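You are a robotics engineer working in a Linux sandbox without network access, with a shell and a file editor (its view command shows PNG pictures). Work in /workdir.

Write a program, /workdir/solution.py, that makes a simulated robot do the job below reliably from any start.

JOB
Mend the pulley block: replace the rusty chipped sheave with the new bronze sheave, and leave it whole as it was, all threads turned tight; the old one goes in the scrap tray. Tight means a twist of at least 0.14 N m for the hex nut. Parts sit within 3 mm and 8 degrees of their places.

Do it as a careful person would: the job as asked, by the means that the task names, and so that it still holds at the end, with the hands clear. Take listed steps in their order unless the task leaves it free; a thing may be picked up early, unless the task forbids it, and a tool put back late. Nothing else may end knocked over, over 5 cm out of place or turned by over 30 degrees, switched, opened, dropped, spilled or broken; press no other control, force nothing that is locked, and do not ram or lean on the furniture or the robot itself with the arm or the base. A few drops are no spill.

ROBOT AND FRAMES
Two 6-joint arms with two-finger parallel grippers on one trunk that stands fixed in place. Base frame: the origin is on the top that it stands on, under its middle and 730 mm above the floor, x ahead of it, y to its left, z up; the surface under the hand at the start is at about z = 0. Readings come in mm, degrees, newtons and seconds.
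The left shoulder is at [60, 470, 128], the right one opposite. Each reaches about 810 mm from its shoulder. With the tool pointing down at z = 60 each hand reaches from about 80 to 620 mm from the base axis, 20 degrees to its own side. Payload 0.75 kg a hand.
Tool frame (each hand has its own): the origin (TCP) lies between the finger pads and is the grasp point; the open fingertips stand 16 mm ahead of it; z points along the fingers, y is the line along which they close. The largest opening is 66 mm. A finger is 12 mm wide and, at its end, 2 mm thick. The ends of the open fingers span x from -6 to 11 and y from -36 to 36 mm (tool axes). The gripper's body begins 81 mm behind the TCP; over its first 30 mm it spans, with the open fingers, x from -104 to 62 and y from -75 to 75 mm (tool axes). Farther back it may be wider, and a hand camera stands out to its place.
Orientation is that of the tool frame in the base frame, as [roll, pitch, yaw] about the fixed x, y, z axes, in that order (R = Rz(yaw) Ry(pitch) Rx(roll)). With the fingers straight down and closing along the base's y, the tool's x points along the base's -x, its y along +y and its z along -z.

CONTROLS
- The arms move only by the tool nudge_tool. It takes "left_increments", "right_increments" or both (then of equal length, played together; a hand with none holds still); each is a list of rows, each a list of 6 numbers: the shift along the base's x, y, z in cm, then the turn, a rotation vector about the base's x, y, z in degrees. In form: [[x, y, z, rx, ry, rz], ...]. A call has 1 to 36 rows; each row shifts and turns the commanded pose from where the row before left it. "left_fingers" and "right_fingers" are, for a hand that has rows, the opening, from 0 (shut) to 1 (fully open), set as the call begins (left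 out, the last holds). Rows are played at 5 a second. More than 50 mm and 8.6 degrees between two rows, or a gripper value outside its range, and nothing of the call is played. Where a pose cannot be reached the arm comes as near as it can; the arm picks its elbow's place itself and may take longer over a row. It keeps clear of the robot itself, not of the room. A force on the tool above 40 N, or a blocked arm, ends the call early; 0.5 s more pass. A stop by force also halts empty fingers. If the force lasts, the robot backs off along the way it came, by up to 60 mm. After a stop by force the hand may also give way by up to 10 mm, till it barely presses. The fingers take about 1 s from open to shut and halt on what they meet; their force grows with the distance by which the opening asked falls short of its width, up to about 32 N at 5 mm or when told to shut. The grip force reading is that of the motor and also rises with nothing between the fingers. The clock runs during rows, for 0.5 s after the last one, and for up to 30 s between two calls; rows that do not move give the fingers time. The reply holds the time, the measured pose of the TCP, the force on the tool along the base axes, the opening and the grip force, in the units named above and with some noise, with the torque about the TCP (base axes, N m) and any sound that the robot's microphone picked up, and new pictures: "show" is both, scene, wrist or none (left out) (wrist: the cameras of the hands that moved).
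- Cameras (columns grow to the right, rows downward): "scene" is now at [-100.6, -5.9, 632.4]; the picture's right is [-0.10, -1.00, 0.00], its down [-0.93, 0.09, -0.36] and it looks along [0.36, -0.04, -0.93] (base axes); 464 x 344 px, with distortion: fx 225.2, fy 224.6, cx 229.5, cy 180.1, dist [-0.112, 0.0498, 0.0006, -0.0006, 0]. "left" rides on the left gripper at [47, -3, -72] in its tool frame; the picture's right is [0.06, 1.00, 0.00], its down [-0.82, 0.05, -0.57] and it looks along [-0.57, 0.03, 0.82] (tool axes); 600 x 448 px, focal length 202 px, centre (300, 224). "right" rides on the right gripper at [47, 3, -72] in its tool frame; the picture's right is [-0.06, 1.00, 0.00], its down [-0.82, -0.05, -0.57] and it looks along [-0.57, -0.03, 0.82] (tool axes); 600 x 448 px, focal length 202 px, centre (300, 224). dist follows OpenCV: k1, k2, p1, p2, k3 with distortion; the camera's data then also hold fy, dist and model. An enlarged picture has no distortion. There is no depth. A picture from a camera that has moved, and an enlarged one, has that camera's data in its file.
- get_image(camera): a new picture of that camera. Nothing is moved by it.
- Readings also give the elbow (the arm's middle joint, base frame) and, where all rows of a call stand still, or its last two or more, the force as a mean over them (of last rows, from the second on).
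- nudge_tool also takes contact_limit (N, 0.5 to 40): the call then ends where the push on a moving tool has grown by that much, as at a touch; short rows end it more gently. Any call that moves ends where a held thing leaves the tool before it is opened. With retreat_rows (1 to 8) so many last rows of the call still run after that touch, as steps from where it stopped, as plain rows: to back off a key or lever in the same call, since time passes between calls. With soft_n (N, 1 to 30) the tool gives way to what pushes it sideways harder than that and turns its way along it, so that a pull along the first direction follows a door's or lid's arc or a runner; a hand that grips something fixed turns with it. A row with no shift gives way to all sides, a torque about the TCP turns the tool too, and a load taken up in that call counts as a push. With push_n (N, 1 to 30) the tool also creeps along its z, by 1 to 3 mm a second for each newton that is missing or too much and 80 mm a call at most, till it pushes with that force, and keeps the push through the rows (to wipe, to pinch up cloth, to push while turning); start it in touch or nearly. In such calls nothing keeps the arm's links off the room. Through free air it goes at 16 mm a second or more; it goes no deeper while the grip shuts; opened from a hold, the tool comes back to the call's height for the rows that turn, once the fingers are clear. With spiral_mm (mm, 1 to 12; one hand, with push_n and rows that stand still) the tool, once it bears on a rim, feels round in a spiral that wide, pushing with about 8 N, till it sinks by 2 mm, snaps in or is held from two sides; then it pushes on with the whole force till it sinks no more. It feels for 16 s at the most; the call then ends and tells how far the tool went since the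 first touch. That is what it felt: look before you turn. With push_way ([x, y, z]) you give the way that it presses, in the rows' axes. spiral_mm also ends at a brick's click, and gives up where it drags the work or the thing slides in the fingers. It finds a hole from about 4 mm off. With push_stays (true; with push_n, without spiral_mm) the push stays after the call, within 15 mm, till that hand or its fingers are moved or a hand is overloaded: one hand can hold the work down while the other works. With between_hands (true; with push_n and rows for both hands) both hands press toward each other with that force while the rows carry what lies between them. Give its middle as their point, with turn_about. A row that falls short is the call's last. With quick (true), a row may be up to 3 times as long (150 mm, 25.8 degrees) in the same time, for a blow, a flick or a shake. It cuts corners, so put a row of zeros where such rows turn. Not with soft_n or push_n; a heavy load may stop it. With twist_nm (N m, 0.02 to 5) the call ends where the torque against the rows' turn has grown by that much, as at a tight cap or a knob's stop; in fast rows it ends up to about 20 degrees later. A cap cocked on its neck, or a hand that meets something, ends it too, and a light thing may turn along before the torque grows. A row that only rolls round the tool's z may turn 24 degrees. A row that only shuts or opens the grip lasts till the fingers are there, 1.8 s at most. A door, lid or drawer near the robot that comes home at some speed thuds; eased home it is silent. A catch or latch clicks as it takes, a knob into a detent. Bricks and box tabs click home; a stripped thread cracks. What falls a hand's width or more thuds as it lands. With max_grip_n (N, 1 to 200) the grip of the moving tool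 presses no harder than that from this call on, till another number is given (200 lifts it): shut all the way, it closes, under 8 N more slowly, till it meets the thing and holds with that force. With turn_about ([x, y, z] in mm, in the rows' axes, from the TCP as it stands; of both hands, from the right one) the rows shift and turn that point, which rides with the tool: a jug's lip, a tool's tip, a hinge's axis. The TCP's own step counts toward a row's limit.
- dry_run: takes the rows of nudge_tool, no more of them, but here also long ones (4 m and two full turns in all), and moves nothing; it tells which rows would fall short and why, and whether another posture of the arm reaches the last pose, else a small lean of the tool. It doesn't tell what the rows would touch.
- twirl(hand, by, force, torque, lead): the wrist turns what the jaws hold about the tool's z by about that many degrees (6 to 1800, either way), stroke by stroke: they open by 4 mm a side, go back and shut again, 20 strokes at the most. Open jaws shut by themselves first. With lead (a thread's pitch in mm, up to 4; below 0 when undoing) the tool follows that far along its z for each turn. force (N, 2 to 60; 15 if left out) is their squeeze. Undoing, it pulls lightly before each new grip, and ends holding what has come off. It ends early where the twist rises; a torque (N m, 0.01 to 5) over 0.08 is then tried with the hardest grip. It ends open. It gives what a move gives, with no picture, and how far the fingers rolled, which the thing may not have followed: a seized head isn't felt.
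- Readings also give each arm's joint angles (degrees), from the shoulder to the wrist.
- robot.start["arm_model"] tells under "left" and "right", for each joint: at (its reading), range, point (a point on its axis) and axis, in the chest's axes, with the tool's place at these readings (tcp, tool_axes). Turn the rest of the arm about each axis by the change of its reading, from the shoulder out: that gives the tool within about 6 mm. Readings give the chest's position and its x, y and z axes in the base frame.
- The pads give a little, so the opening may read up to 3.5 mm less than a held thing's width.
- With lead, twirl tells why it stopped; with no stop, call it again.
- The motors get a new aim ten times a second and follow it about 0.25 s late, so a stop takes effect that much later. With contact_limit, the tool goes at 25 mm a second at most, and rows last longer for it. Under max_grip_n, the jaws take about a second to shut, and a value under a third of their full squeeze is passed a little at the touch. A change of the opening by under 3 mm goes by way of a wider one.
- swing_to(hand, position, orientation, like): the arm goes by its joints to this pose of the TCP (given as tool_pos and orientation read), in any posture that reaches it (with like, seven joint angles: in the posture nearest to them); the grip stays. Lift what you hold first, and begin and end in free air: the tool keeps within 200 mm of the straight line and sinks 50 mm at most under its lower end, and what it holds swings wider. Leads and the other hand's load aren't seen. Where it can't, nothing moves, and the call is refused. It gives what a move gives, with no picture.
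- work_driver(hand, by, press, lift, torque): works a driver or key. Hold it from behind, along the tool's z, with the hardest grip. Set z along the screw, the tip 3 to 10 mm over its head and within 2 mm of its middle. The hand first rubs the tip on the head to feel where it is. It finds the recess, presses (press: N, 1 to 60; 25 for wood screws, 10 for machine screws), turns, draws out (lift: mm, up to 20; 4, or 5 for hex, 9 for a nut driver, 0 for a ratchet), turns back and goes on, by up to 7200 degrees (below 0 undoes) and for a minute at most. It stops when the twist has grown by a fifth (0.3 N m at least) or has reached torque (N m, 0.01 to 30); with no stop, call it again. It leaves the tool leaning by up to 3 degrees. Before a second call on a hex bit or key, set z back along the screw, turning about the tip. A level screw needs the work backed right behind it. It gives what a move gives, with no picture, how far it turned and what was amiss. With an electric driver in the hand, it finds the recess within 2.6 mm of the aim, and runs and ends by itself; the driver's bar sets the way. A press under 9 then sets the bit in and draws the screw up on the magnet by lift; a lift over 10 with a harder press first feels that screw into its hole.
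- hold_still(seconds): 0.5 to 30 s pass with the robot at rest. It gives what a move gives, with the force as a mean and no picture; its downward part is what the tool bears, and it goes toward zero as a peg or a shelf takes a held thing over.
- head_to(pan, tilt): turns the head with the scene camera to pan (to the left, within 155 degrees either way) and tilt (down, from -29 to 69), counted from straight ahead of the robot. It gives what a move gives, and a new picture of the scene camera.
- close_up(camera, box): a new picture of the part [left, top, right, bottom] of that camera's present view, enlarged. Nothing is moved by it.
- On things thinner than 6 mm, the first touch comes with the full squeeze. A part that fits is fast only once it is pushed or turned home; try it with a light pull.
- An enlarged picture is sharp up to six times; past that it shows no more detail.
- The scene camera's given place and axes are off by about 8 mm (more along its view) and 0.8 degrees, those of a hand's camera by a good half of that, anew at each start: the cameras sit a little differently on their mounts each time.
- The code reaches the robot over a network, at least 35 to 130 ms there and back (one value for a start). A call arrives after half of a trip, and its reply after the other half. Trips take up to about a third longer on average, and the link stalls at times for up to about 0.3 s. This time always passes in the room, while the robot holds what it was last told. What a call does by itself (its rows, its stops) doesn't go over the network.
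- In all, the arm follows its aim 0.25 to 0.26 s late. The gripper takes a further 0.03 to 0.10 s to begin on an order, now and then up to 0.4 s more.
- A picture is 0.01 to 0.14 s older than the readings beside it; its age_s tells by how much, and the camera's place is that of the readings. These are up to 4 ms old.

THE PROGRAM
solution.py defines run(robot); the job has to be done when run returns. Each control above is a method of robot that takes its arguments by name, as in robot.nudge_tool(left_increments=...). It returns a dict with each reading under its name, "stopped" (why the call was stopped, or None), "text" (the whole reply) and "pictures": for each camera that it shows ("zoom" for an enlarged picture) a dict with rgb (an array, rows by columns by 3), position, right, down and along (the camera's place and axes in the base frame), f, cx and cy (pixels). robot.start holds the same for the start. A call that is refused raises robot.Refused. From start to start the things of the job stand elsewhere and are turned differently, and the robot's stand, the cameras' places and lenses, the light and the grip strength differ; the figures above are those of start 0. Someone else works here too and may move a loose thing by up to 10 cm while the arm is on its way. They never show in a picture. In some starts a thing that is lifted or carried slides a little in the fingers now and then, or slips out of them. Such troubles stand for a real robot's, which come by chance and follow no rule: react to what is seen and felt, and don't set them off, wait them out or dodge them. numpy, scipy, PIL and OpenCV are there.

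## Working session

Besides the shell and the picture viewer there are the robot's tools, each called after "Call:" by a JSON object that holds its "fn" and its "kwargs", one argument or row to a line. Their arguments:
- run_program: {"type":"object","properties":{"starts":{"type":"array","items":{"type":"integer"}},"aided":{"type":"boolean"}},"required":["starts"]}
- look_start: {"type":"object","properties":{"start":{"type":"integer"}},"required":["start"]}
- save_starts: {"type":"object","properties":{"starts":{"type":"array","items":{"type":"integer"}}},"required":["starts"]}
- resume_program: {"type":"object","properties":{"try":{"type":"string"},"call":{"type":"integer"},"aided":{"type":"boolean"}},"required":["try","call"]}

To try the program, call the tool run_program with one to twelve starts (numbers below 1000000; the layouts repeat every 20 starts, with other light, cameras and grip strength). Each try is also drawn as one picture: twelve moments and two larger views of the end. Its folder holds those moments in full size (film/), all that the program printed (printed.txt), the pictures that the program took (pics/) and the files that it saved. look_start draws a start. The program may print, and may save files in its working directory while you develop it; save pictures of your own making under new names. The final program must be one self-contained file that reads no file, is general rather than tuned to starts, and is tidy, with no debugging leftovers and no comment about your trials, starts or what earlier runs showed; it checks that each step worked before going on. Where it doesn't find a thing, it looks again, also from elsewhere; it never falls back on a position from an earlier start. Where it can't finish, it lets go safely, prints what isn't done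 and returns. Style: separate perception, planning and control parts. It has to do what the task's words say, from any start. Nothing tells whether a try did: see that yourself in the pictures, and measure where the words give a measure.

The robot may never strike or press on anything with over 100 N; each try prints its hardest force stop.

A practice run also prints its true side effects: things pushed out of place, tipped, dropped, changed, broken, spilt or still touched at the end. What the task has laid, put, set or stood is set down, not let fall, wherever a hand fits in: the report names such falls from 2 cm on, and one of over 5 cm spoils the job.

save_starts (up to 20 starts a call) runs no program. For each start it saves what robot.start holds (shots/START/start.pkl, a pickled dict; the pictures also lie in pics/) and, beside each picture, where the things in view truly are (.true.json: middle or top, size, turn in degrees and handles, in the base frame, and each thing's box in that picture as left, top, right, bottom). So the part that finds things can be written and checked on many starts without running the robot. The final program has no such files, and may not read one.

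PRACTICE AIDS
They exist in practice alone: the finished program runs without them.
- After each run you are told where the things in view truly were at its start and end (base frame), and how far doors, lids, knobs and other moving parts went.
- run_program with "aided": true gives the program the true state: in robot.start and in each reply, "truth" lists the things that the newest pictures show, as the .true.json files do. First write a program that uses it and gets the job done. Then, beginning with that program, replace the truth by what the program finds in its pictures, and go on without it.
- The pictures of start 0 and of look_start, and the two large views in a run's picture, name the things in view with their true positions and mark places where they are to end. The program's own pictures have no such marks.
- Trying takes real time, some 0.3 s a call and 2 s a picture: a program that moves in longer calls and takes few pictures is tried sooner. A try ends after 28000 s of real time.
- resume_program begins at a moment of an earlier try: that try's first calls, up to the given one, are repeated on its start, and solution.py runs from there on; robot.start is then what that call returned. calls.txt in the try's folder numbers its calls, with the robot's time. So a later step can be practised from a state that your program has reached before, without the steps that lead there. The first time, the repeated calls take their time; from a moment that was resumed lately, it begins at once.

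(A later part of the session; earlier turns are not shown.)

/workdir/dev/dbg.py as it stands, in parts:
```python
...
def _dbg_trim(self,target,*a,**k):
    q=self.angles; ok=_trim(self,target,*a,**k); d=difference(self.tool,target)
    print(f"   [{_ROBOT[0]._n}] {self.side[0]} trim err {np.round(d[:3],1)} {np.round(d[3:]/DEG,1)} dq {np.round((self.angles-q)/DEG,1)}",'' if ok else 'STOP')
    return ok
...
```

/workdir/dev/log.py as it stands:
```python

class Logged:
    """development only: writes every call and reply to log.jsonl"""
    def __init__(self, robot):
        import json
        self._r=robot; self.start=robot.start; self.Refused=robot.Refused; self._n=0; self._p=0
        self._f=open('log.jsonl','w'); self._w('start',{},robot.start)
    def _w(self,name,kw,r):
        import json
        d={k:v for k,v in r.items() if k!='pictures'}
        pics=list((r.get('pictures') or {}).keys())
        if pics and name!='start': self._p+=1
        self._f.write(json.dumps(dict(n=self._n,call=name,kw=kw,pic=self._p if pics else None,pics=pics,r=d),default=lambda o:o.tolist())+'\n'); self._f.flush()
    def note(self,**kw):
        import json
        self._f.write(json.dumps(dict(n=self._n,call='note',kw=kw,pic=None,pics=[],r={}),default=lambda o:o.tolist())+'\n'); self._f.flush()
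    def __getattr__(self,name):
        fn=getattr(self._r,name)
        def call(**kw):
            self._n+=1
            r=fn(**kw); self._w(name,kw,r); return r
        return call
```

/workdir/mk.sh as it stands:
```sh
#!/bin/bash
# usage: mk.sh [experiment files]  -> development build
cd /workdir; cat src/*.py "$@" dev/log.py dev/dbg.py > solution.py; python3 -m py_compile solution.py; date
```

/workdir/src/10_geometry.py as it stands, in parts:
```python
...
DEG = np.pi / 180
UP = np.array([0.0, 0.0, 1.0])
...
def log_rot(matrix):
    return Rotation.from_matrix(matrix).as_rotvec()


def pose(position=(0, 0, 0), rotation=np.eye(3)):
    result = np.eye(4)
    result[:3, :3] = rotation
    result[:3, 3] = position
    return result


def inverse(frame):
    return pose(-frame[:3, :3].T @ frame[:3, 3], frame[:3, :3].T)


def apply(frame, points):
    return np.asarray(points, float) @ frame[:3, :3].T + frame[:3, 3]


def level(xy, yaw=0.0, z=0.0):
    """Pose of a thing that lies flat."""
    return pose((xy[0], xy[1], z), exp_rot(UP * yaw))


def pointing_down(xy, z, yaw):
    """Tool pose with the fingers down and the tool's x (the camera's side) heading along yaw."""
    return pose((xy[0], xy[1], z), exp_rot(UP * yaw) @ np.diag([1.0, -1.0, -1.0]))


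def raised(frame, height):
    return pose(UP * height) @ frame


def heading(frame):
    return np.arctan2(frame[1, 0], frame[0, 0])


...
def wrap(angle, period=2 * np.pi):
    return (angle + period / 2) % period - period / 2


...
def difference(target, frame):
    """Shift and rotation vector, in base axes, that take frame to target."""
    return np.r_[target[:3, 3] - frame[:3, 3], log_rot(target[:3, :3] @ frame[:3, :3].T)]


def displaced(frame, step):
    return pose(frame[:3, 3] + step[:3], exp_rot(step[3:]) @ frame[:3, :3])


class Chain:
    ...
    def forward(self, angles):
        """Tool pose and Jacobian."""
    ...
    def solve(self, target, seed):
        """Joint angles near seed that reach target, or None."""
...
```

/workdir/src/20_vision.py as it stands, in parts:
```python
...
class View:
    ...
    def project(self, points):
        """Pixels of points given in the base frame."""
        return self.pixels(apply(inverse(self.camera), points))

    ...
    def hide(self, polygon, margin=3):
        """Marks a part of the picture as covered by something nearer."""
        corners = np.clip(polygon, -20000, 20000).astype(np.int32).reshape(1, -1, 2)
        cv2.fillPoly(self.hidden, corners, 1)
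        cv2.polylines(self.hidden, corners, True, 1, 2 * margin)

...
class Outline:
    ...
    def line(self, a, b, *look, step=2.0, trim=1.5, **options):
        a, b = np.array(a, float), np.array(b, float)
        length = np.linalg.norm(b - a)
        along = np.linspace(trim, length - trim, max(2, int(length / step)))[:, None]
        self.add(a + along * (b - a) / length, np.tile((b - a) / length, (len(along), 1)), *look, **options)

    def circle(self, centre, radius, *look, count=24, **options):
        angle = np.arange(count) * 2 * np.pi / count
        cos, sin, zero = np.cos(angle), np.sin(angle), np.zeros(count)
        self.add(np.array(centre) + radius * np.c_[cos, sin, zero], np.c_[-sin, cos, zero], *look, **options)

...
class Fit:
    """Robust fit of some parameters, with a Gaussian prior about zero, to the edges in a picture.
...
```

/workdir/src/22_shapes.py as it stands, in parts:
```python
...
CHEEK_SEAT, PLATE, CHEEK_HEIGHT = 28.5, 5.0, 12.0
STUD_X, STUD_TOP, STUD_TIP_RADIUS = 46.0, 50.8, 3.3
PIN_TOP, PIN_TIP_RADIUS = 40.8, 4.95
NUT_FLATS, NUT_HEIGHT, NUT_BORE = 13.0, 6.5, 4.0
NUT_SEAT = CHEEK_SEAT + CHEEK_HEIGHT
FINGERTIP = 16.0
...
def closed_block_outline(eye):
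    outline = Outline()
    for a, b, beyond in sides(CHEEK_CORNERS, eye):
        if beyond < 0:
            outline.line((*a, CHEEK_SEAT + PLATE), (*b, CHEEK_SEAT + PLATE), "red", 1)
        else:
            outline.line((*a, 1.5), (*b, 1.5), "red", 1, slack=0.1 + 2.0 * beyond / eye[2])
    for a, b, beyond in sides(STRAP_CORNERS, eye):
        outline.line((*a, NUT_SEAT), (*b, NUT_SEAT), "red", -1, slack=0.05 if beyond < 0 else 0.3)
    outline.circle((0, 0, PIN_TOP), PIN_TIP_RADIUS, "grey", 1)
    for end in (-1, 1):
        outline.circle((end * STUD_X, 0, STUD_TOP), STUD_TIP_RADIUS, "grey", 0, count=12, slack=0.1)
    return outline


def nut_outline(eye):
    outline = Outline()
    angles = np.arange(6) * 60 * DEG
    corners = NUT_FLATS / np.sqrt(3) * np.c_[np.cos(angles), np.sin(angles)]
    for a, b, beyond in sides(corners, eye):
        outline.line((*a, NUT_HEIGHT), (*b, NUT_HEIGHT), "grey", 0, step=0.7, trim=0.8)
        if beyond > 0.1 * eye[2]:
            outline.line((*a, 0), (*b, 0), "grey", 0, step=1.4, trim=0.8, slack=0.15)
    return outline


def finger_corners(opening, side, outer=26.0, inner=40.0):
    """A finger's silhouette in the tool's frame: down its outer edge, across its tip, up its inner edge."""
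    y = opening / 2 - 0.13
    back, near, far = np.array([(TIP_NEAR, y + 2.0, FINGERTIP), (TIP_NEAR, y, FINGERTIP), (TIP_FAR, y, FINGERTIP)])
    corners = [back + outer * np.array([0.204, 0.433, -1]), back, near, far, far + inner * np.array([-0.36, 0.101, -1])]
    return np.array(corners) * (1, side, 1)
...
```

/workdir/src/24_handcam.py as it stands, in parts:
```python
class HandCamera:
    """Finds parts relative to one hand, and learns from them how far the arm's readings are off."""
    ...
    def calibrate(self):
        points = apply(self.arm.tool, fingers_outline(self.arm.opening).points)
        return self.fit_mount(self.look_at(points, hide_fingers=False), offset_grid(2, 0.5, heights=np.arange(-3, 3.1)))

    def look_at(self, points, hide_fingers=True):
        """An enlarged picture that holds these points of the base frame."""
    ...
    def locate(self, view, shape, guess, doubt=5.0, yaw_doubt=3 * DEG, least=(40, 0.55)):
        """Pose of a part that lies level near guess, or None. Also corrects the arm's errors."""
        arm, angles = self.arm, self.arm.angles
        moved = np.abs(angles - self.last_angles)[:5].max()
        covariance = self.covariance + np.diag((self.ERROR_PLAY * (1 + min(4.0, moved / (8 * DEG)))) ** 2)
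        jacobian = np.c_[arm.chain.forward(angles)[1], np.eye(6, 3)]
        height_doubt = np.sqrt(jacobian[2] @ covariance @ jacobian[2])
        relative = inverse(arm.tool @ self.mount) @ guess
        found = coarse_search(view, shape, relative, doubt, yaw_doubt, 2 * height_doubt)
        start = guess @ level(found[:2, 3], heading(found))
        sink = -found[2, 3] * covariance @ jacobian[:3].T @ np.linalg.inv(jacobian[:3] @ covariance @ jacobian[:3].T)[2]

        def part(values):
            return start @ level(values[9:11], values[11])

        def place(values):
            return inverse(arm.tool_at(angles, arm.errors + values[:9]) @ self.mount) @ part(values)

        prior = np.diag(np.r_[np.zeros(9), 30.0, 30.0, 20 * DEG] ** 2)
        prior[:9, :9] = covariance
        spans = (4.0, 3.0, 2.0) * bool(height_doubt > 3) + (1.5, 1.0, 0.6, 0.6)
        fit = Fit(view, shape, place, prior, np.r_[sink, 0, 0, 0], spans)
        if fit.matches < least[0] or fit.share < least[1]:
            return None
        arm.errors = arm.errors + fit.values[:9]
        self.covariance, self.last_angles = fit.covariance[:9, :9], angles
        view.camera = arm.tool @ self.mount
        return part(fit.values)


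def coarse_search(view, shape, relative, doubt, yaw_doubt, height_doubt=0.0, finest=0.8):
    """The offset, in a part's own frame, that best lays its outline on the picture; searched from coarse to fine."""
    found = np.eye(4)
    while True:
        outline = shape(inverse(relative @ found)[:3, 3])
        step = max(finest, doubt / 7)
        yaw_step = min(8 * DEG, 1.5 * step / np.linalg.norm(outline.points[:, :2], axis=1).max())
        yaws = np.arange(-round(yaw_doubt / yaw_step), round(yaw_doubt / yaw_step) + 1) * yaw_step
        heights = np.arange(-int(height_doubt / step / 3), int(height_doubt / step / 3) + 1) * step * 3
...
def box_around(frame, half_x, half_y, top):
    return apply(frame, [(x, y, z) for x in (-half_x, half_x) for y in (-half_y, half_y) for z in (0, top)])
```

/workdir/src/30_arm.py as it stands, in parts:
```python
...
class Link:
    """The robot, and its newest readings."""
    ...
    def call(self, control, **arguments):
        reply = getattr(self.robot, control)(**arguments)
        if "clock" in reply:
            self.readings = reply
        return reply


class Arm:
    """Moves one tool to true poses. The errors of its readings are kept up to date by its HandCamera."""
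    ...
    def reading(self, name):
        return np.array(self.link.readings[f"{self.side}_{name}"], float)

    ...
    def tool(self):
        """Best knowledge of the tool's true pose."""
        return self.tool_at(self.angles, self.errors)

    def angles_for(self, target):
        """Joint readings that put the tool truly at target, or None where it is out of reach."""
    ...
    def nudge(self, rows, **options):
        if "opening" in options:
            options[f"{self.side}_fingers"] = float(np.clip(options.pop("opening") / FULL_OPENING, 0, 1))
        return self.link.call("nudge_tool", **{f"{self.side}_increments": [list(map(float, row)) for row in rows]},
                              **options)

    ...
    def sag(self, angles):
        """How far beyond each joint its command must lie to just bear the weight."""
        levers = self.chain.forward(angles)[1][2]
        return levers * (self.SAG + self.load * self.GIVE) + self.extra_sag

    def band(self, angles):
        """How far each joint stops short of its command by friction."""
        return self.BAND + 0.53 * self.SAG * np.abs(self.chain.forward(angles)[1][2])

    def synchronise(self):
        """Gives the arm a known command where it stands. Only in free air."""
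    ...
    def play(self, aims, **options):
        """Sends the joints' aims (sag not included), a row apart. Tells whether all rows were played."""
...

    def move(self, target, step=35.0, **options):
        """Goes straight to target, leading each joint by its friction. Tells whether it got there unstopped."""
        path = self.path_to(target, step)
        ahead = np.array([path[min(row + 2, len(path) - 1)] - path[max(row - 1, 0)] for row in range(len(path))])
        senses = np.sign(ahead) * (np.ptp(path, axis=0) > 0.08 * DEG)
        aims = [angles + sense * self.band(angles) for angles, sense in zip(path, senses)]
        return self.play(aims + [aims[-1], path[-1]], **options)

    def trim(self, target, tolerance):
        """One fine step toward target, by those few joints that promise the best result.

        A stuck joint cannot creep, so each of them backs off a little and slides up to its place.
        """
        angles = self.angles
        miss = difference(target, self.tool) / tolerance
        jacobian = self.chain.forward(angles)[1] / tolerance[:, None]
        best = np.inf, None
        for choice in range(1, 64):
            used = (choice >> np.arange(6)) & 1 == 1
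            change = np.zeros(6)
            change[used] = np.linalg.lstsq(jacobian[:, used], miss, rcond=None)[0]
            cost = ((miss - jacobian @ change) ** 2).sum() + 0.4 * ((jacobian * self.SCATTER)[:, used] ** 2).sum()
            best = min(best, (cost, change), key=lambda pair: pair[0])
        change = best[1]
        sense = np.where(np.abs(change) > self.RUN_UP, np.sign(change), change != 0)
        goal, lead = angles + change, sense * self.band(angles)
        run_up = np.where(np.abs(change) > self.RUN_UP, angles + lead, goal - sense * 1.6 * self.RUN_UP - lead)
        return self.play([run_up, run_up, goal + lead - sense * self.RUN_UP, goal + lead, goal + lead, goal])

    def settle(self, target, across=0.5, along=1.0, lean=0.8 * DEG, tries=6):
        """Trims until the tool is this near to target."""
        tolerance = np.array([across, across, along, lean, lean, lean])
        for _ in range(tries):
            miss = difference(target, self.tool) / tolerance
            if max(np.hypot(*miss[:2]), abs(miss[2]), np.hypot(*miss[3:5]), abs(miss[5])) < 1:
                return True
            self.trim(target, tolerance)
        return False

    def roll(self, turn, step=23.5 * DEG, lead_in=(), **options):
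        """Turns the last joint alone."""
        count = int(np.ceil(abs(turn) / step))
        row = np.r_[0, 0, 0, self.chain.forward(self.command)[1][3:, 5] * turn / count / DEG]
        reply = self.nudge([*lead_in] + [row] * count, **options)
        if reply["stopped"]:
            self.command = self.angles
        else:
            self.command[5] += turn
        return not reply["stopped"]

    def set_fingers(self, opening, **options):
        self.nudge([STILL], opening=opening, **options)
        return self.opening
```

```bash
cd /workdir; python3 - <<'E'
import re
s=open('src/30_arm.py').read()
s=s.replace('''    def move(self, target, step=35.0, **options):
        """Goes straight to target, leading each joint by its friction. Tells whether it got there unstopped."""
''','''    def learn_sag(self, goal, gain):
        """Takes a share of what the joints missed in free air into their sag."""
        miss = np.clip(self.angles - goal, -0.8 * DEG, 0.8 * DEG)
        self.extra_sag = np.clip(self.extra_sag - gain * miss, -2.5 * DEG, 2.5 * DEG)

    def move(self, target, step=35.0, free=True, **options):
        """Goes straight to target, leading each joint by its friction. Tells whether it got there unstopped."""
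''')
s=s.replace('''        return self.play(aims + [aims[-1], path[-1]], **options)
''','''        done = self.play(aims + [aims[-1], path[-1]], **options)
        if done and free:
            self.learn_sag(path[-1], 0.4)
        return done

    def sink(self, depth, press=False):
        """Lowers the tool a little by the shoulder alone, so that the other joints stay where they stick."""
        angles = self.angles
        shoulder = np.eye(6)[1] / -self.chain.forward(angles)[1][2, 1]
        lead = np.sign(shoulder * depth) * self.band(angles)
        aims = [angles + lead + shoulder * way for way in np.linspace(0, depth, int(abs(depth) / 1.5) + 2)]
        return self.play(aims + [aims[-1], aims[-1] - lead * (not press)])

    def above(self, target, height):
        """The pose from which sinking by height ends at target."""
        way = self.chain.forward(self.angles)[1][:3, 1]
        return pose(way * height / way[2]) @ target

    def relax(self):
        """Ends any pressing."""
        return self.play([self.angles])
''')
s=s.replace('''        return self.play([run_up, run_up, goal + lead - sense * self.RUN_UP, goal + lead, goal + lead, goal])
''','''        if self.play([run_up, run_up, goal + lead - sense * self.RUN_UP, goal + lead, goal + lead, goal]):
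            self.learn_sag(goal, 0.55)
''')
s=s.replace("lean=0.8 * DEG, tries=6","lean=1.3 * DEG, tries=6")
s=s.replace('''    def roll(self, turn, step=23.5 * DEG, lead_in=(), **options):
        """Turns the last joint alone."""
        count = int(np.ceil(abs(turn) / step))
        row = np.r_[0, 0, 0, self.chain.forward(self.command)[1][3:, 5] * turn / count / DEG]
        reply = self.nudge([*lead_in] + [row] * count, **options)
        if reply["stopped"]:
            self.command = self.angles
        else:
            self.command[5] += turn
''','''    def roll(self, turn, rise=0.0, step=23.5 * DEG, **options):
        """Turns the last joint alone, after raising the command by rise."""
        count = int(np.ceil(abs(turn) / step))
        frame, jacobian = self.chain.forward(self.command)
        rows = [np.r_[UP * rise / 10, 0, 0, 0]] * bool(rise) + [np.r_[0, 0, 0, jacobian[3:, 5] * turn / count / DEG]] * count
        reply = self.nudge(rows, **options)
        if reply["stopped"]:
            self.command = self.angles
        else:
            self.command = self.chain.solve(raised(frame, rise), self.command) + turn * np.eye(6)[5]
''')
open('src/30_arm.py','w').write(s)

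s=open('src/22_shapes.py').read()
s=s.replace("13.0, 6.5, 4.0","13.0, 6.5, 4.55")
s=s.replace('''step=1.4, trim=0.8, slack=0.15)
    return outline
''','''step=1.4, trim=0.8, slack=0.15)
    return outline


def loose_nut_outline(eye):
    outline = nut_outline(eye)
    outline.circle((0, 0, NUT_HEIGHT), NUT_BORE, "grey", 0, count=30)
    return outline
''')
s=s.replace('''        if beyond < 0:
            outline.line((*a, CHEEK_SEAT + PLATE), (*b, CHEEK_SEAT + PLATE), "red", 1)
''','''        if beyond < 0:
            if a[0] != b[0] or -beyond < 0.35 * (eye[2] - NUT_SEAT):
                outline.line((*a, CHEEK_SEAT + PLATE), (*b, CHEEK_SEAT + PLATE), "red", 1)
''')
open('src/22_shapes.py','w').write(s)

s=open('src/24_handcam.py').read()
s=s.replace('''        return part(fit.values)

''','''        return part(fit.values)

    def in_hand(self, view, shape, guess, least=(30, 0.5)):
        """Pose, in the tool's frame, of a part that is held about as guess has it; or None."""
        prior = np.diag(np.r_[2.0, 1.0, 0.7, 1.5 * DEG, 3 * DEG, 3 * DEG] ** 2)
        found = coarse_search(view, shape, inverse(self.mount) @ guess, 3.0, 0.0, finest=0.5)
        fit = Fit(view, shape, lambda values: inverse(self.mount) @ displaced(guess, values), prior,
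                  difference(guess @ found, guess), (1.2, 0.8, 0.5, 0.4))
        return displaced(guess, fit.values) if fit.matches >= least[0] and fit.share >= least[1] else None

''')
open('src/24_handcam.py','w').write(s)
s=open('dev/dbg.py').read()
s=s.replace(''',"" if ok else "STOP")''','')
s=s.replace("""dq {np.round((self.angles-q)/DEG,1)}",'' if ok else 'STOP')""","""dq {np.round((self.angles-q)/DEG,1)} sag {np.round(self.extra_sag/DEG,1)}")""")
open('dev/dbg.py','w').write(s)
E
cat > dev/ex7.py <<'E'
def run(robot):
    link=Link(robot)
    T={t['name']:t for t in robot.start['truth']}; B=level(T['upper cheek']['centre'],T['upper cheek']['yaw']*DEG)
    layout={286:9,344:1,272:13,277:19}[int(T['upper cheek']['centre'][0])]
    spots={9:[(225,-110)],13:[(240,-130)],1:[(375,-85),(400,-55),(250,0)],19:[(350,-20),(230,-60),(200,-130)]}[layout]
    L=Arm(link,'left'); A=Arm(link,'right'); cam=HandCamera(link,A)
    L.synchronise(); A.synchronise()
    L.move(pointing_down((300,400),250,np.pi))
    A.move(pointing_down(B[:3,3],110,heading(B)))
    cam.calibrate()
    def tr(names=('hex nut','hook block')): return [(t['name'][:4],t['centre'],t['yaw'],t['tilt']) for t in link.call('get_image',camera='right')['truth'] if t['name'] in names]
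    def block(doubt=5,yd=3*DEG,hide=None):
        nonlocal B
        v=cam.look_at(box_around(B,72+doubt,35+doubt,50))
        if hide is not None: v.hide(cv2.convexHull(v.project(hide).astype(np.float32))[:,0])
        b=cam.locate(v,closed_block_outline,B,doubt,yd)
        if b is not None: B=b
        print('block',b is not None,B[:3,3],round(heading(B)/DEG,1))
    block(25,9*DEG)
    def yaw_for(xy,j6):
        q=A.angles_for(pointing_down(xy,70,-1.5)); return -1.5-(j6-q[5])
    def state(): return f"w {A.opening} p {A.tool[:3,3]} j6 {A.angles[5]/DEG:.1f} F {A.reading('wrist_force')} M {A.reading('wrist_torque')} t {link.readings['clock']}"
    def recentre(end,z):
        block(); tgt=pointing_down(apply(B,(end*STUD_X,0,0)),z,heading(A.tool)); d=difference(tgt,A.tool)
        if np.hypot(*d[:2])>1.3 or abs(d[2])>1.3:
            A.set_fingers(30); A.settle(tgt,0.7,0.9,2*DEG)
    def take_off(end,spot):
        S=B@level((end*STUD_X,0),0,NUT_SEAT); yaw=yaw_for(S[:3,3],135*DEG)
        tgt=pointing_down(S[:3,3],NUT_SEAT+FINGERTIP+15,yaw)
        A.move(tgt,opening=40); block(); S=B@level((end*STUD_X,0),0,NUT_SEAT)
        v=cam.look_at(box_around(S,14,14,10)); rel=inverse(v.camera)@S
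        f=coarse_search(v,nut_outline,rel,1.0,30*DEG,finest=0.4)
        fit=Fit(v,nut_outline,lambda x:rel@level(x[:2],x[2]),np.diag([1,1,1.]),[f[0,3],f[1,3],heading(f)],(0.8,0.5,0.3))
        S=S@level(fit.values[:2],fit.values[2]); print('nut',fit.values[:2],fit.values[2]/DEG)
        yaw+=wrap(heading(S)-yaw,60*DEG)
        z=NUT_SEAT+FINGERTIP+1.2; tgt=pointing_down(S[:3,3],z,yaw); A.move(tgt,5); A.settle(tgt,0.6,0.7)
        for k in range(8):
            A.set_fingers(0); turn=-140*DEG-A.command[5]; rise=min(-turn/2/np.pi*1.25,NUT_SEAT+FINGERTIP+1.2+7.2-z); z+=rise
            A.roll(turn,rise); print(k,state())
            if k==7: break
            A.set_fingers(22); A.roll(300*DEG)
            if k%2==0: recentre(end,z)
        print(tr())
        up=raised(A.tool,12); A.move(up,3,free=False); print('lifted',state(),tr())
        H=inverse(pointing_down((0,0),FINGERTIP+1.2,0))
        H=cam.in_hand(cam.look_at(box_around(A.tool@H,13,13,8)),loose_nut_outline,H,(0,0)); print('held',H[:3,3],log_rot(H[:3,:3]@np.diag([1,-1,-1]))/DEG)
        yaw=yaw_for(spot,0)
        A.move(pointing_down(spot,up[2,3],yaw)); A.move(pointing_down(spot,H[2,3]+4,yaw),15); A.sink(A.tool[2,3]-H[2,3]+2); print('down',state())
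        A.relax(); A.set_fingers(26); A.move(pointing_down(spot,80,yaw),15); print(tr())
        return level(spot,yaw)
    def put_on(end,N):
        yaw=heading(N)
        for h,doubt in ((40,12),(9,3),(1.3,2)):
            tgt=pointing_down(N[:3,3],FINGERTIP+h,yaw); A.move(tgt,35 if h>5 else 4,opening=36)
            if h<5: A.settle(tgt,0.6,0.7)
            N=cam.locate(cam.look_at(box_around(N,10+doubt,10+doubt,8)),loose_nut_outline,N,doubt,30*DEG,(0,0)); print('nut',N[:3,3],heading(N)/DEG)
            yaw+=wrap(heading(N)-yaw,60*DEG)
        A.settle(pointing_down(N[:3,3],FINGERTIP+h,yaw),0.6,0.7)
        A.set_fingers(0); H=inverse(A.tool)@level(N[:3,3],heading(A.tool)); print('grip',state(),H[:3,3]); H=pose(H[:3,3]*(1,0,1),np.diag([1.,-1,-1]))
        A.move(pointing_down(N[:3,3],85,yaw),15)
        H=cam.in_hand(cam.look_at(box_around(A.tool@H,13,13,8)),loose_nut_outline,H,(0,0)); print('held',H[:3,3],log_rot(H[:3,:3]@np.diag([1,-1,-1]))/DEG)
        yaw=heading(B)+(np.pi if end>0 else 0)+35*DEG
        def goal(): return pointing_down(apply(B,(end*STUD_X,0,0)),STUD_TOP,yaw)@pose(-H[:3,3])
        A.move(raised(goal(),16)); block(hide=box_around(A.tool@H,7.5,6.5,6.5))
        A.move(A.above(goal(),3.5),4)
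        for _ in range(3):
            A.settle(A.above(goal(),2.5),0.4,1.0); block(hide=box_around(A.tool@H,7.5,6.5,6.5))
            d=difference(A.above(goal(),A.tool[2,3]-goal()[2,3]),A.tool); print('miss',d[:3])
            if np.hypot(*d[:2])<0.5: break
        cam.look_at(box_around(A.tool@H,13,13,8))
        A.sink(A.tool[2,3]-goal()[2,3]+6.5,press=True); print('sunk',difference(A.tool,goal())[:3],state(),tr()); cam.look_at(box_around(A.tool@H,13,13,8))
        z=A.tool[2,3]
        for k in range(11):
            A.set_fingers(0); turn=165*DEG-A.command[5]; rise=-turn/2/np.pi*1.25; z=max(z+rise,NUT_SEAT+FINGERTIP+1.5)
            ok=A.roll(turn,rise,twist_nm=0.1); print(k,ok,state(),tr())
            if not ok: break
            A.set_fingers(22); cam.look_at(box_around(A.tool@H,13,13,8)); A.roll(-300*DEG)
            if k%2==0 and k: recentre(end,z)
        for k in range(12):
            if A.command[5]>165*DEG: A.set_fingers(22); A.roll(-120*DEG); A.set_fingers(0)
            A.roll(3*DEG); link.call('hold_still',seconds=0.5); print('twist',round(A.command[5]/DEG,1),state(),tr() if k%3==2 else '')
        A.relax(); A.set_fingers(30); A.move(raised(A.tool,50),10); block(10,40*DEG); print(tr())
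    if len(spots)==1:
        put_on(1,take_off(1,spots[0])); return
    take_off(1,spots[0]); take_off(-1,spots[1])
    def tour(P,zs,name):
        for z,dy in zs:
            try: A.move(pointing_down(P[:3,3],z,heading(P)+dy*DEG),opening=66)
            except Trouble: continue
            v=cam.look_at(box_around(P,75,45,50)); robot.note(name=name,rel=inverse(v.camera)@P)
    def grab(z,opening):
        yaw=heading(B); tgt=pointing_down(apply(B,(-3,0,0)),z+FINGERTIP,yaw)
        A.move(pointing_down(tgt[:3,3],75,yaw),opening=opening)
        if opening<60: block(); tgt=pointing_down(apply(B,(-3,0,0)),z+FINGERTIP,heading(B))
        A.move(tgt,6); A.settle(tgt,0.6,0.7); A.set_fingers(0); print('grab',state())
    tour(B,[(100,0)],'nutless')
    grab(CHEEK_SEAT+PLATE+1.2,40); H=inverse(A.tool)@raised(B,CHEEK_SEAT)
    A.move(raised(A.tool,32),4,free=False); print('lifted',state(),tr(('upper cheek','hook block'))); v=cam.look_at(box_around(A.tool@H,70,35,12)); robot.note(name='cheek held',rel=inverse(cam.mount)@H)
    C=level(spots[2],heading(B))
    A.move(raised(C,62)@inverse(H)); link.call('get_image',camera='right'); A.move(raised(C,5)@inverse(H),15); A.sink((A.tool@H)[2,3]+2); print('down',state(),(A.tool@H)[2,3]); C=A.tool@H; C=level(C[:3,3],heading(C))
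    A.relax(); A.set_fingers(40); A.move(raised(A.tool,30),10)
    tour(C,[(90,0)],'cheek'); tour(B,[(100,0),(85,70)],'with old')
    grab(7+9,66); H=inverse(A.tool)@raised(B,7)
    A.move(raised(A.tool,52),5,free=False); print('lifted',state(),tr(('rusty chipped sheave','hook block'))); v=cam.look_at(box_around(A.tool@H,35,35,20)); robot.note(name='old held',rel=inverse(cam.mount)@H)
    C=level(T['scrap tray']['centre'],T['scrap tray']['yaw']*DEG,4)
    A.move(raised(C,56)@inverse(H)); link.call('get_image',camera='right'); A.move(raised(C,5)@inverse(H),10); A.sink((A.tool@H)[2,3]-4+2); print('down',state(),(A.tool@H)[2,3])
    A.relax(); A.set_fingers(66); A.move(raised(A.tool,40),10)
    tour(C,[(110,0)],'tray'); tour(B,[(100,0),(85,70),(75,-50)],'bare')
    A.move(pointing_down((300,-400),250,np.pi)); link.call('get_image',camera='scene'); link.call('close_up',camera='scene',box=[140,90,340,240])
E
./mk.sh dev/ex7.py
```

```text
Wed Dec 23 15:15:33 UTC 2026
```

Call:
{"fn": "run_program", "kwargs": {
  "starts": [9,13,1,19],
  "aided": true
}}

```text
start 9: the program ran to its end; ended at 326 s after 222 calls; force stops 14, the hardest at 64 N; side effects: none; picture: runs/008_start9/film.png
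truly, at the start (base frame, mm): hook block middle [302.0, -101.0, 26.0], turned -72.0 degrees; new bronze sheave middle [110.0, 154.0, 10.0], turned -43.0 degrees; upper cheek middle [286.0, -57.0, 35.0], turned -72.0 degrees; hex nut middle [272.0, -13.0, 44.0], turned -72.0 degrees; hex nut middle [300.0, -101.0, 44.0], turned -72.0 degrees; scrap top [242.0, -312.0, 4.0], turned -82.0 degrees; spanner middle [258.0, 67.0, 4.0], turned -6.0 degrees; scrap tray middle [242.0, -312.0, 13.0], turned -82.0 degrees; pulley block leaflet middle [582.0, -132.0, 133.0], turned -75.0 degrees
truly, at the end (base frame, mm): hook block middle [231.0, -113.0, 26.0], turned 171.0 degrees; new bronze sheave middle [110.0, 154.0, 10.0], turned -43.0 degrees; upper cheek middle [278.0, -118.0, 35.0], turned 171.0 degrees; hex nut middle [323.0, -125.0, 44.0], turned 171.0 degrees; hex nut middle [232.0, -111.0, 51.0], turned 85.0 degrees; scrap top [242.0, -312.0, 4.0], turned -82.0 degrees; spanner middle [258.0, 67.0, 4.0], turned -6.0 degrees; scrap tray middle [242.0, -312.0, 13.0], turned -82.0 degrees; pulley block leaflet middle [582.0, -132.0, 133.0], turned -75.0 degrees; hank of rope middle [670.0, 330.0, 44.0], turned -78.0 degrees
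 [ 297.56 -106.19   88.54] j6 -102.5 F [ 1.2  3.1 -0.2] M [-0.06  0.1   0.01] t 319.4 
twist -98.5 w 29.9 p [ 297.47 -106.13   88.72] j6 -99.4 F [ 3.6  4.9 -0.7] M [-0.02  0.05 -0.01] t 321.2 [('hook', [231.0, -113.0, 26.0], 171.0, 0), ('hex ', [323.0, -125.0, 44.0], 171.0, 0), ('hex ', [232.0, -111.0, 51.0], 85.0, 0)]
block False [284.73 -61.9    0.  ] -73.2
[('hook', [231.0, -113.0, 26.0], 171.0, 0), ('hex ', [323.0, -125.0, 44.0], 171.0, 0), ('hex ', [232.0, -111.0, 51.0], 85.0, 0)]
cpu 10.0

start 13: the program ran to its end; ended at 194 s after 134 calls; force stops 0; side effects: none; picture: runs/008_start13/film.png
truly, at the start (base frame, mm): hook block middle [308.0, -81.0, 26.0], turned -42.0 degrees; new bronze sheave middle [55.0, 229.0, 10.0], turned 142.0 degrees; upper cheek middle [272.0, -52.0, 35.0], turned -42.0 degrees; hex nut middle [238.0, -21.0, 44.0], turned -42.0 degrees; hex nut middle [306.0, -82.0, 44.0], turned -42.0 degrees; rusty chipped sheave middle [272.0, -52.0, 17.0], turned -42.0 degrees; scrap top [318.0, -283.0, 4.0], turned -92.0 degrees; spanner middle [359.0, 101.0, 4.0], turned -9.0 degrees; scrap tray middle [318.0, -283.0, 13.0], turned -92.0 degrees; pulley block leaflet middle [617.0, -109.0, 133.0], turned -99.0 degrees
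truly, at the end (base frame, mm): hook block middle [309.0, -83.0, 26.0], turned -42.0 degrees; new bronze sheave middle [55.0, 229.0, 10.0], turned 142.0 degrees; upper cheek middle [273.0, -53.0, 35.0], turned -42.0 degrees; hex nut middle [239.0, -22.0, 44.0], turned -42.0 degrees; hex nut middle [308.0, -84.0, 50.0], turned -76.0 degrees; rusty chipped sheave middle [273.0, -53.0, 17.0], turned -42.0 degrees; scrap top [318.0, -283.0, 4.0], turned -92.0 degrees; spanner middle [359.0, 101.0, 4.0], turned -9.0 degrees; scrap tray middle [318.0, -283.0, 13.0], turned -92.0 degrees; pulley block leaflet middle [617.0, -109.0, 133.0], turned -99.0 degrees; hank of rope middle [670.0, 380.0, 44.0], turned -78.0 degrees
t 161.2 w 12.0 p [301.05 -80.44  58.31] j6 161.3 F [1.6 1.8 0. ] M [-0.17 -0.01  0.03] t 187.6 
twist 164.2 w 12.0 p [301.03 -80.53  58.33] j6 164.3 F [-3.1 -4.7 -4.5] M [ 0.19 -0.15  0.02] t 189.4 [('hook', [309.0, -82.0, 26.0], -42.0, 0), ('hex ', [239.0, -22.0, 44.0], -42.0, 0), ('hex ', [308.0, -84.0, 50.0], -77.0, 0)]
block True [266.41 -51.02   0.  ] -41.6
[('hook', [309.0, -83.0, 26.0], -42.0, 0), ('hex ', [239.0, -22.0, 44.0], -42.0, 0), ('hex ', [308.0, -84.0, 50.0], -76.0, 0)]
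cpu 7.2

start 1: the program ran to its end; ended at 116 s after 63 calls; force stops 0; side effects: none; picture: runs/008_start1/film.png
truly, at the start (base frame, mm): hook block middle [324.0, -54.0, 26.0], turned -117.0 degrees; new bronze sheave middle [199.0, 251.0, 10.0], turned 140.0 degrees; upper cheek middle [344.0, -11.0, 35.0], turned -117.0 degrees; hex nut middle [365.0, 29.0, 44.0], turned -117.0 degrees; hex nut middle [323.0, -52.0, 44.0], turned -117.0 degrees; rusty chipped sheave middle [344.0, -12.0, 17.0], turned -117.0 degrees; scrap top [115.0, -251.0, 4.0], turned -52.0 degrees; spanner middle [300.0, 147.0, 4.0], turned 0.0 degrees; scrap tray middle [115.0, -251.0, 13.0], turned -52.0 degrees; pulley block leaflet middle [610.0, -55.0, 133.0], turned -98.0 degrees
truly, at the end (base frame, mm): hook block middle [323.0, -55.0, 26.0], turned -117.0 degrees; new bronze sheave middle [199.0, 251.0, 10.0], turned 140.0 degrees; upper cheek middle [343.0, -13.0, 35.0], turned -117.0 degrees; hex nut middle [364.0, 28.0, 44.0], turned -117.0 degrees; hex nut middle [375.0, -96.0, 3.0], turned -34.0 degrees; rusty chipped sheave middle [343.0, -13.0, 17.0], turned -117.0 degrees; scrap top [115.0, -251.0, 4.0], turned -52.0 degrees; pulley block leaflet middle [610.0, -55.0, 133.0], turned -98.0 degrees; spanner middle [300.0, 147.0, 4.0], turned 0.0 degrees; scrap tray middle [115.0, -251.0, 13.0], turned -52.0 degrees; hank of rope middle [670.0, 380.0, 44.0], turned -78.0 degrees
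[0]); take_off(-1,spots[1])
                          ~~~~~~~~^^^^^^^^^^^^^
  File "solution.py", line 734, in take_off
    S=B@level((end*STUD_X,0),0,NUT_SEAT); yaw=yaw_for(S[:3,3],135*DEG)
                                              ~~~~~~~^^^^^^^^^^^^^^^^^
  File "solution.py", line 727, in yaw_for
    q=A.angles_for(pointing_down(xy,70,-1.5)); return -1.5-(j6-q[5])
                                                               ~^^^
TypeError: 'NoneType' object is not subscriptable
cpu 5.0

start 19: the program ran to its end; ended at 357 s after 206 calls; force stops 0; side effects: none; picture: runs/008_start19/film.png
truly, at the start (base frame, mm): hook block middle [308.0, -54.0, 26.0], turned -52.0 degrees; new bronze sheave middle [95.0, 61.0, 10.0], turned -60.0 degrees; upper cheek middle [277.0, -18.0, 35.0], turned -52.0 degrees; hex nut middle [249.0, 17.0, 44.0], turned -52.0 degrees; hex nut middle [306.0, -55.0, 44.0], turned -52.0 degrees; scrap top [280.0, -298.0, 4.0], turned -106.0 degrees; scrap tray middle [280.0, -298.0, 13.0], turned -106.0 degrees; spanner middle [301.0, 91.0, 4.0], turned -1.0 degrees; pulley block leaflet middle [579.0, -14.0, 133.0], turned -79.0 degrees
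truly, at the end (base frame, mm): hook block middle [298.0, -71.0, 26.0], turned -168.0 degrees; new bronze sheave middle [95.0, 61.0, 10.0], turned -60.0 degrees; upper cheek middle [343.0, -59.0, 35.0], turned -168.0 degrees; hex nut middle [388.0, -49.0, 44.0], turned -168.0 degrees; hex nut middle [298.0, -69.0, 46.0], turned 132.0 degrees; rusty chipped sheave middle [343.0, -59.0, 17.0], turned -168.0 degrees; scrap top [280.0, -298.0, 4.0], turned -106.0 degrees; scrap tray middle [280.0, -298.0, 13.0], turned -106.0 degrees; spanner middle [301.0, 91.0, 4.0], turned -1.0 degrees; hank of rope middle [670.0, 380.0, 44.0], turned -78.0 degrees
189.65 -143.7    36.72] j6 -60.2 F [-0.9 -1.5 -1. ] M [ 0.01 -0.08  0.01] t 293.8 5.068111658673452
grab w 0.0 p [273.53 -16.52  38.5 ] j6 -65.0 F [ 1.7  4.1 -0.1] M [-0.21  0.11  0.  ] t 323.2
lifted w 0.0 p [273.63 -15.93  95.87] j6 -65.1 F [ 4.3 10.7  2.2] M [-0.22  0.11 -0.04] t 326.6 [('hook', [298.0, -71.0, 26.0], -168.0, 0), ('rust', [343.0, -59.0, 17.0], -168.0, 0)]
down w 0.0 p [ 257.94 -307.11   41.05] j6 -36.4 F [-3.7 -2.2 -1.1] M [ 0.11 -0.17  0.  ] t 335.9 9.841620459798477
cpu 8.7
```

```bash
cd /workdir; cut -c1-230 runs/008_start9/out.txt | sed -n 1,42p; echo ------; cut -c1-200 runs/008_start19/out.txt | sed -n 6,34p
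```

```text
   [0] fit <lambda> n=142 share=0.97
   [3] l move to [300. 400. 250.] err [0.7 0.5 4.1] [-0.1 -0.2 -0. ] F [ 4.8 -2.3  4.5] w 66.0 
   [4] r move to [286. -57. 110.] err [-0.3 -1.3 -0.7] [0.1 0.1 0.1] F [-4.6 -7.4 -3.1] w 66.0 
   [5] fit <lambda> n=146 share=1.00
   [6] fit closed_block_outline n=326 share=0.94
block True [284.39 -61.08   0.  ] -73.2
   [7] r move to [ 297.7 -105.1   71.5] err [1.  2.3 1.2] [ 0.1 -0.1 -0.1] F [2.6 4.8 0.7] w 40.1 
   [8] fit closed_block_outline n=219 share=0.92
block True [284.73 -61.9    0.  ] -73.2
   [9] fit nut_outline n=62 share=0.83
nut [ 0.42 -0.09] 31.846048107777534
   [10] r move to [ 298.  -106.4   57.7] err [ 0.  -0.  -0.4] [-0.3  0.1  0.1] F [-2.  -1.9 -1.7] w 40.1 
0 w 12.2 p [ 299.96 -107.58   58.08] j6 -140.1 F [-0.3 -1.1 -0.4] M [-0.14  0.2   0.08] t 25.8
   [15] fit closed_block_outline n=10 share=0.05
block False [284.73 -61.9    0.  ] -73.2
   [17] r trim err [ 0.5 -0.8  0. ] [-0.   0.6 -0.1] dq [-0.1 -0.  -0.   0.4  0.4 -0.6] sag [ 0.1 -0.1  0.2  0.  -0.2  0. ]
   [18] r trim err [-0.2 -1.5  0.6] [-0.1  1.1  0.1] dq [-0.1 -0.  -0.1  0.3  0.4 -0.4] sag [ 0.1 -0.1  0.2 -0.  -0.5  0.1]
   [19] r trim err [1.9 0.7 0.8] [-0.  -0.4  0.1] dq [ 0.5 -0.  -0.  -1.2 -0.8  1. ] sag [ 0.2 -0.1  0.2 -0.  -0.3  0.2]
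   [20] r trim err [0.3 0.2 0.9] [-0.2  0.1 -0.1] dq [ 0.  -0.  -0.   0.3  0.4  0.1] sag [ 0.2 -0.1  0.2  0.  -0.2  0.2]
   [21] r trim err [ 0.6  0.3 -1. ] [-0.3  0.  -0.2] dq [ 0.   0.2  0.  -0.1 -0.2  0.1] sag [ 0.2 -0.1  0.2  0.1 -0.1  0.1]
   [22] r trim err [-0.6 -0.2 -0.8] [-0.6  0.4 -0.1] dq [ 0.   0.  -0.1  0.1  0.5 -0.1] sag [ 0.2 -0.2  0.3  0.1 -0.3  0. ]
1 w 11.9 p [ 299.67 -107.14   59.19] j6 -139.5 F [-0.8 -2.9 -0.1] M [-0.07 -0.07  0.  ] t 46.3
2 w 11.9 p [ 300.23 -106.13   60.64] j6 -139.4 F [-0.3 -2.7 -0.1] M [ 0.13 -0.12 -0.02] t 54.7
   [31] fit closed_block_outline n=12 share=0.05
block False [284.73 -61.9    0.  ] -73.2
3 w 11.9 p [ 300.34 -105.95   61.75] j6 -139.6 F [3.7 3.3 1.7] M [-0.22  0.02 -0.04] t 63.6
4 w 11.9 p [ 299.65 -106.05   63.  ] j6 -139.6 F [-1.2 -3.3 -0.3] M [ 0.05 -0.18  0.02] t 72.4
   [40] fit closed_block_outline n=10 share=0.05
block False [284.73 -61.9    0.  ] -73.2
5 w 11.9 p [ 299.44 -105.75   64.19] j6 -139.2 F [ 2.4  1.7 -0.3] M [-0.17  0.08  0.02] t 81.3
6 w 11.9 p [ 299.08 -105.56   65.29] j6 -139.3 F [1.  1.2 0.6] M [-0.08  0.05  0.01] t 89.9
   [49] fit closed_block_outline n=12 share=0.06
block False [284.73 -61.9    0.  ] -73.2
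7 w 11.9 p [ 298.82 -105.72   66.53] j6 -139.4 F [ 0.  -0.3  1.6] M [-0.18 -0.04  0.  ] t 98.4
   [52] get_image t=None: taken | stopped: None
[('hook', [299.0, -103.0, 26.0], 170.0, 0), ('hex ', [390.0, -116.0, 44.0], 170.0, 0), ('hex ', [300.0, -101.0, 51.0], 106.0, 0)]
   [53] r move to [ 298.8 -105.7   78.5] err [-1.1 -1.9 -8.9] [-0.8  0.6  0. ] F [ -2.7  -3.5 -11.9] w 11.9 
   [54] get_image t=None: taken | stopped: None
lifted w 11.9 p [ 297.67 -107.67   69.6 ] j6 -139.5 F [ -2.7  -3.5 -11.9] M [ 0.13 -0.08 -0.04] t 100.6 [('hook', [297.0, -105.0, 28.0], 172.0, 1), ('hex ', [389.0, -116.0, 44.0], 172.0, 1), ('hex ', [299.0, -103.0, 54.0], 107.0, 
   [55] fit loose_nut_outline n=44 share=0.59
held [-0.03 -0.11 17.28] [ 1.26 -0.2   0.23]
   [56] r move to [ 225.  -110.    78.5] err [ -0.8  -3.3 -12.3] [-1.4  0.6  0. ] F [  2.3   2.7 -14.7] w 11.9 
------
block True [277.21 -14.64   0.  ] -50.2
   [7] r move to [306.6 -50.   71.5] err [-0.4 -0.8 -1.4] [-0.1  0.1  0.1] F [-1.  -1.7 -1.8] w 40.0 
   [8] fit closed_block_outline n=216 share=0.92
block True [276.35 -15.95   0.  ] -50.2
   [9] fit nut_outline n=42 share=0.60
nut [ 0.3  -0.04] -29.71878361618918
   [10] r move to [306.  -51.5  57.7] err [ 0.4 -0.4 -1.2] [-0.  -0.1  0.1] F [-0.5 -0.7 -2.2] w 40.0 
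   [11] r trim err [ 0.4  0.4 -0.5] [ 0.4  0.1 -0.1] dq [-0.1 -0.1  0.   0.3 -0.2  0. ] sag [ 0.   0.  -0.2  0.   0.2 -0. ]
0 w 24.0 p [306.27 -52.59  57.57] j6 -138.8 F [1.1 3.3 1. ] M [-0.14  0.06 -0.2 ] t 28.4
   [15] nudge_tool t=30.4: stopped in row 4 (right hand): the held thing left the tool; the commanded pose is now the measured one | stopped: stopped in row 4 (right hand): the held thing left the too
   [16] fit closed_block_outline n=14 share=0.07
block False [276.35 -15.95   0.  ] -50.2
1 w 12.0 p [306.14 -52.59  58.2 ] j6 -141.9 F [-5.6 -9.4  0. ] M [ 0.2  -0.27 -0.01] t 32.9
2 w 12.0 p [307.38 -51.72  59.85] j6 -141.4 F [-1.2 -2.  -3.3] M [-0.09 -0.17  0.07] t 41.3
   [25] fit closed_block_outline n=20 share=0.07
block False [276.35 -15.95   0.  ] -50.2
   [27] r trim err [-0.3  2.9 12.4] [-0.5  2.9  1.8] dq [-0.2  0.2 -2.4  1.3  2.9 -2.9] sag [ 0.2  0.   0.3 -0.4 -0.3  0.4]
   [28] r trim err [0.8 2.1 9.5] [-1.   1.7  1.6] dq [ 0.4 -0.   0.6 -1.3 -0.8  0.9] sag [ 0.3  0.1  0.7 -0.9 -0.7  0.8]
   [29] r trim err [0.5 1.9 8.5] [-0.9  1.9  1.6] dq [-0.1 -0.   0.2  0.2 -0.2 -0.1] sag [ 0.4  0.1  1.2 -1.1 -1.2  1.3]
   [30] r trim err [0.7 1.  6.1] [-0.9  1.8  1.1] dq [-0.1 -0.   0.5 -0.  -0.5  0.4] sag [ 0.4  0.1  1.6 -1.2 -1.6  1.7]
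   [31] r trim err [0.  0.4 3.5] [-0.9  1.8  0.7] dq [ 0.   0.   0.5  0.  -0.5  0.4] sag [ 0.4  0.1  2.  -1.2 -2.   2.2]
   [32] r trim err [-0.5 -0.9 -0.2] [-0.9  1.8  0.4] dq [-0.  -0.   0.8 -0.  -0.8  0.3] sag [ 0.4  0.1  1.9 -1.2 -2.1  2.4]
3 w 12.0 p [305.38 -53.06  60.68] j6 -141.7 F [0.1 1.3 1.6] M [-0.2  -0.1   0.05] t 61.7
   [38] nudge_tool t=68.4: stopped in row 5 (right hand): the held thing left the tool; the commanded pose is now the measured one | stopped: stopped in row 5 (right hand): the held thing left the too
4 w 0.0 p [303.92 -49.99  67.19] j6 123.6 F [2.6 5.3 1.8] M [-0.18  0.15 -0.04] t 68.4
   [40] nudge_tool t=71.6: right hand out of reach, approached as far as the arm can: row 3 (row 3: joint 6 at its end (1 is at the shoulder); short by 1.0 mm and 19.0 degrees) | stopped: None
   [41] fit closed_block_outline n=9 share=0.03
block False [276.35 -15.95   0.  ] -50.2
   [43] nudge_tool t=73.5: right hand out of reach, approached as far as the arm can: row 1 (row 1: joint 6 at its end (1 is at the shoulder); short by 0.0 mm and 8.0 degrees) | stopped: None
```

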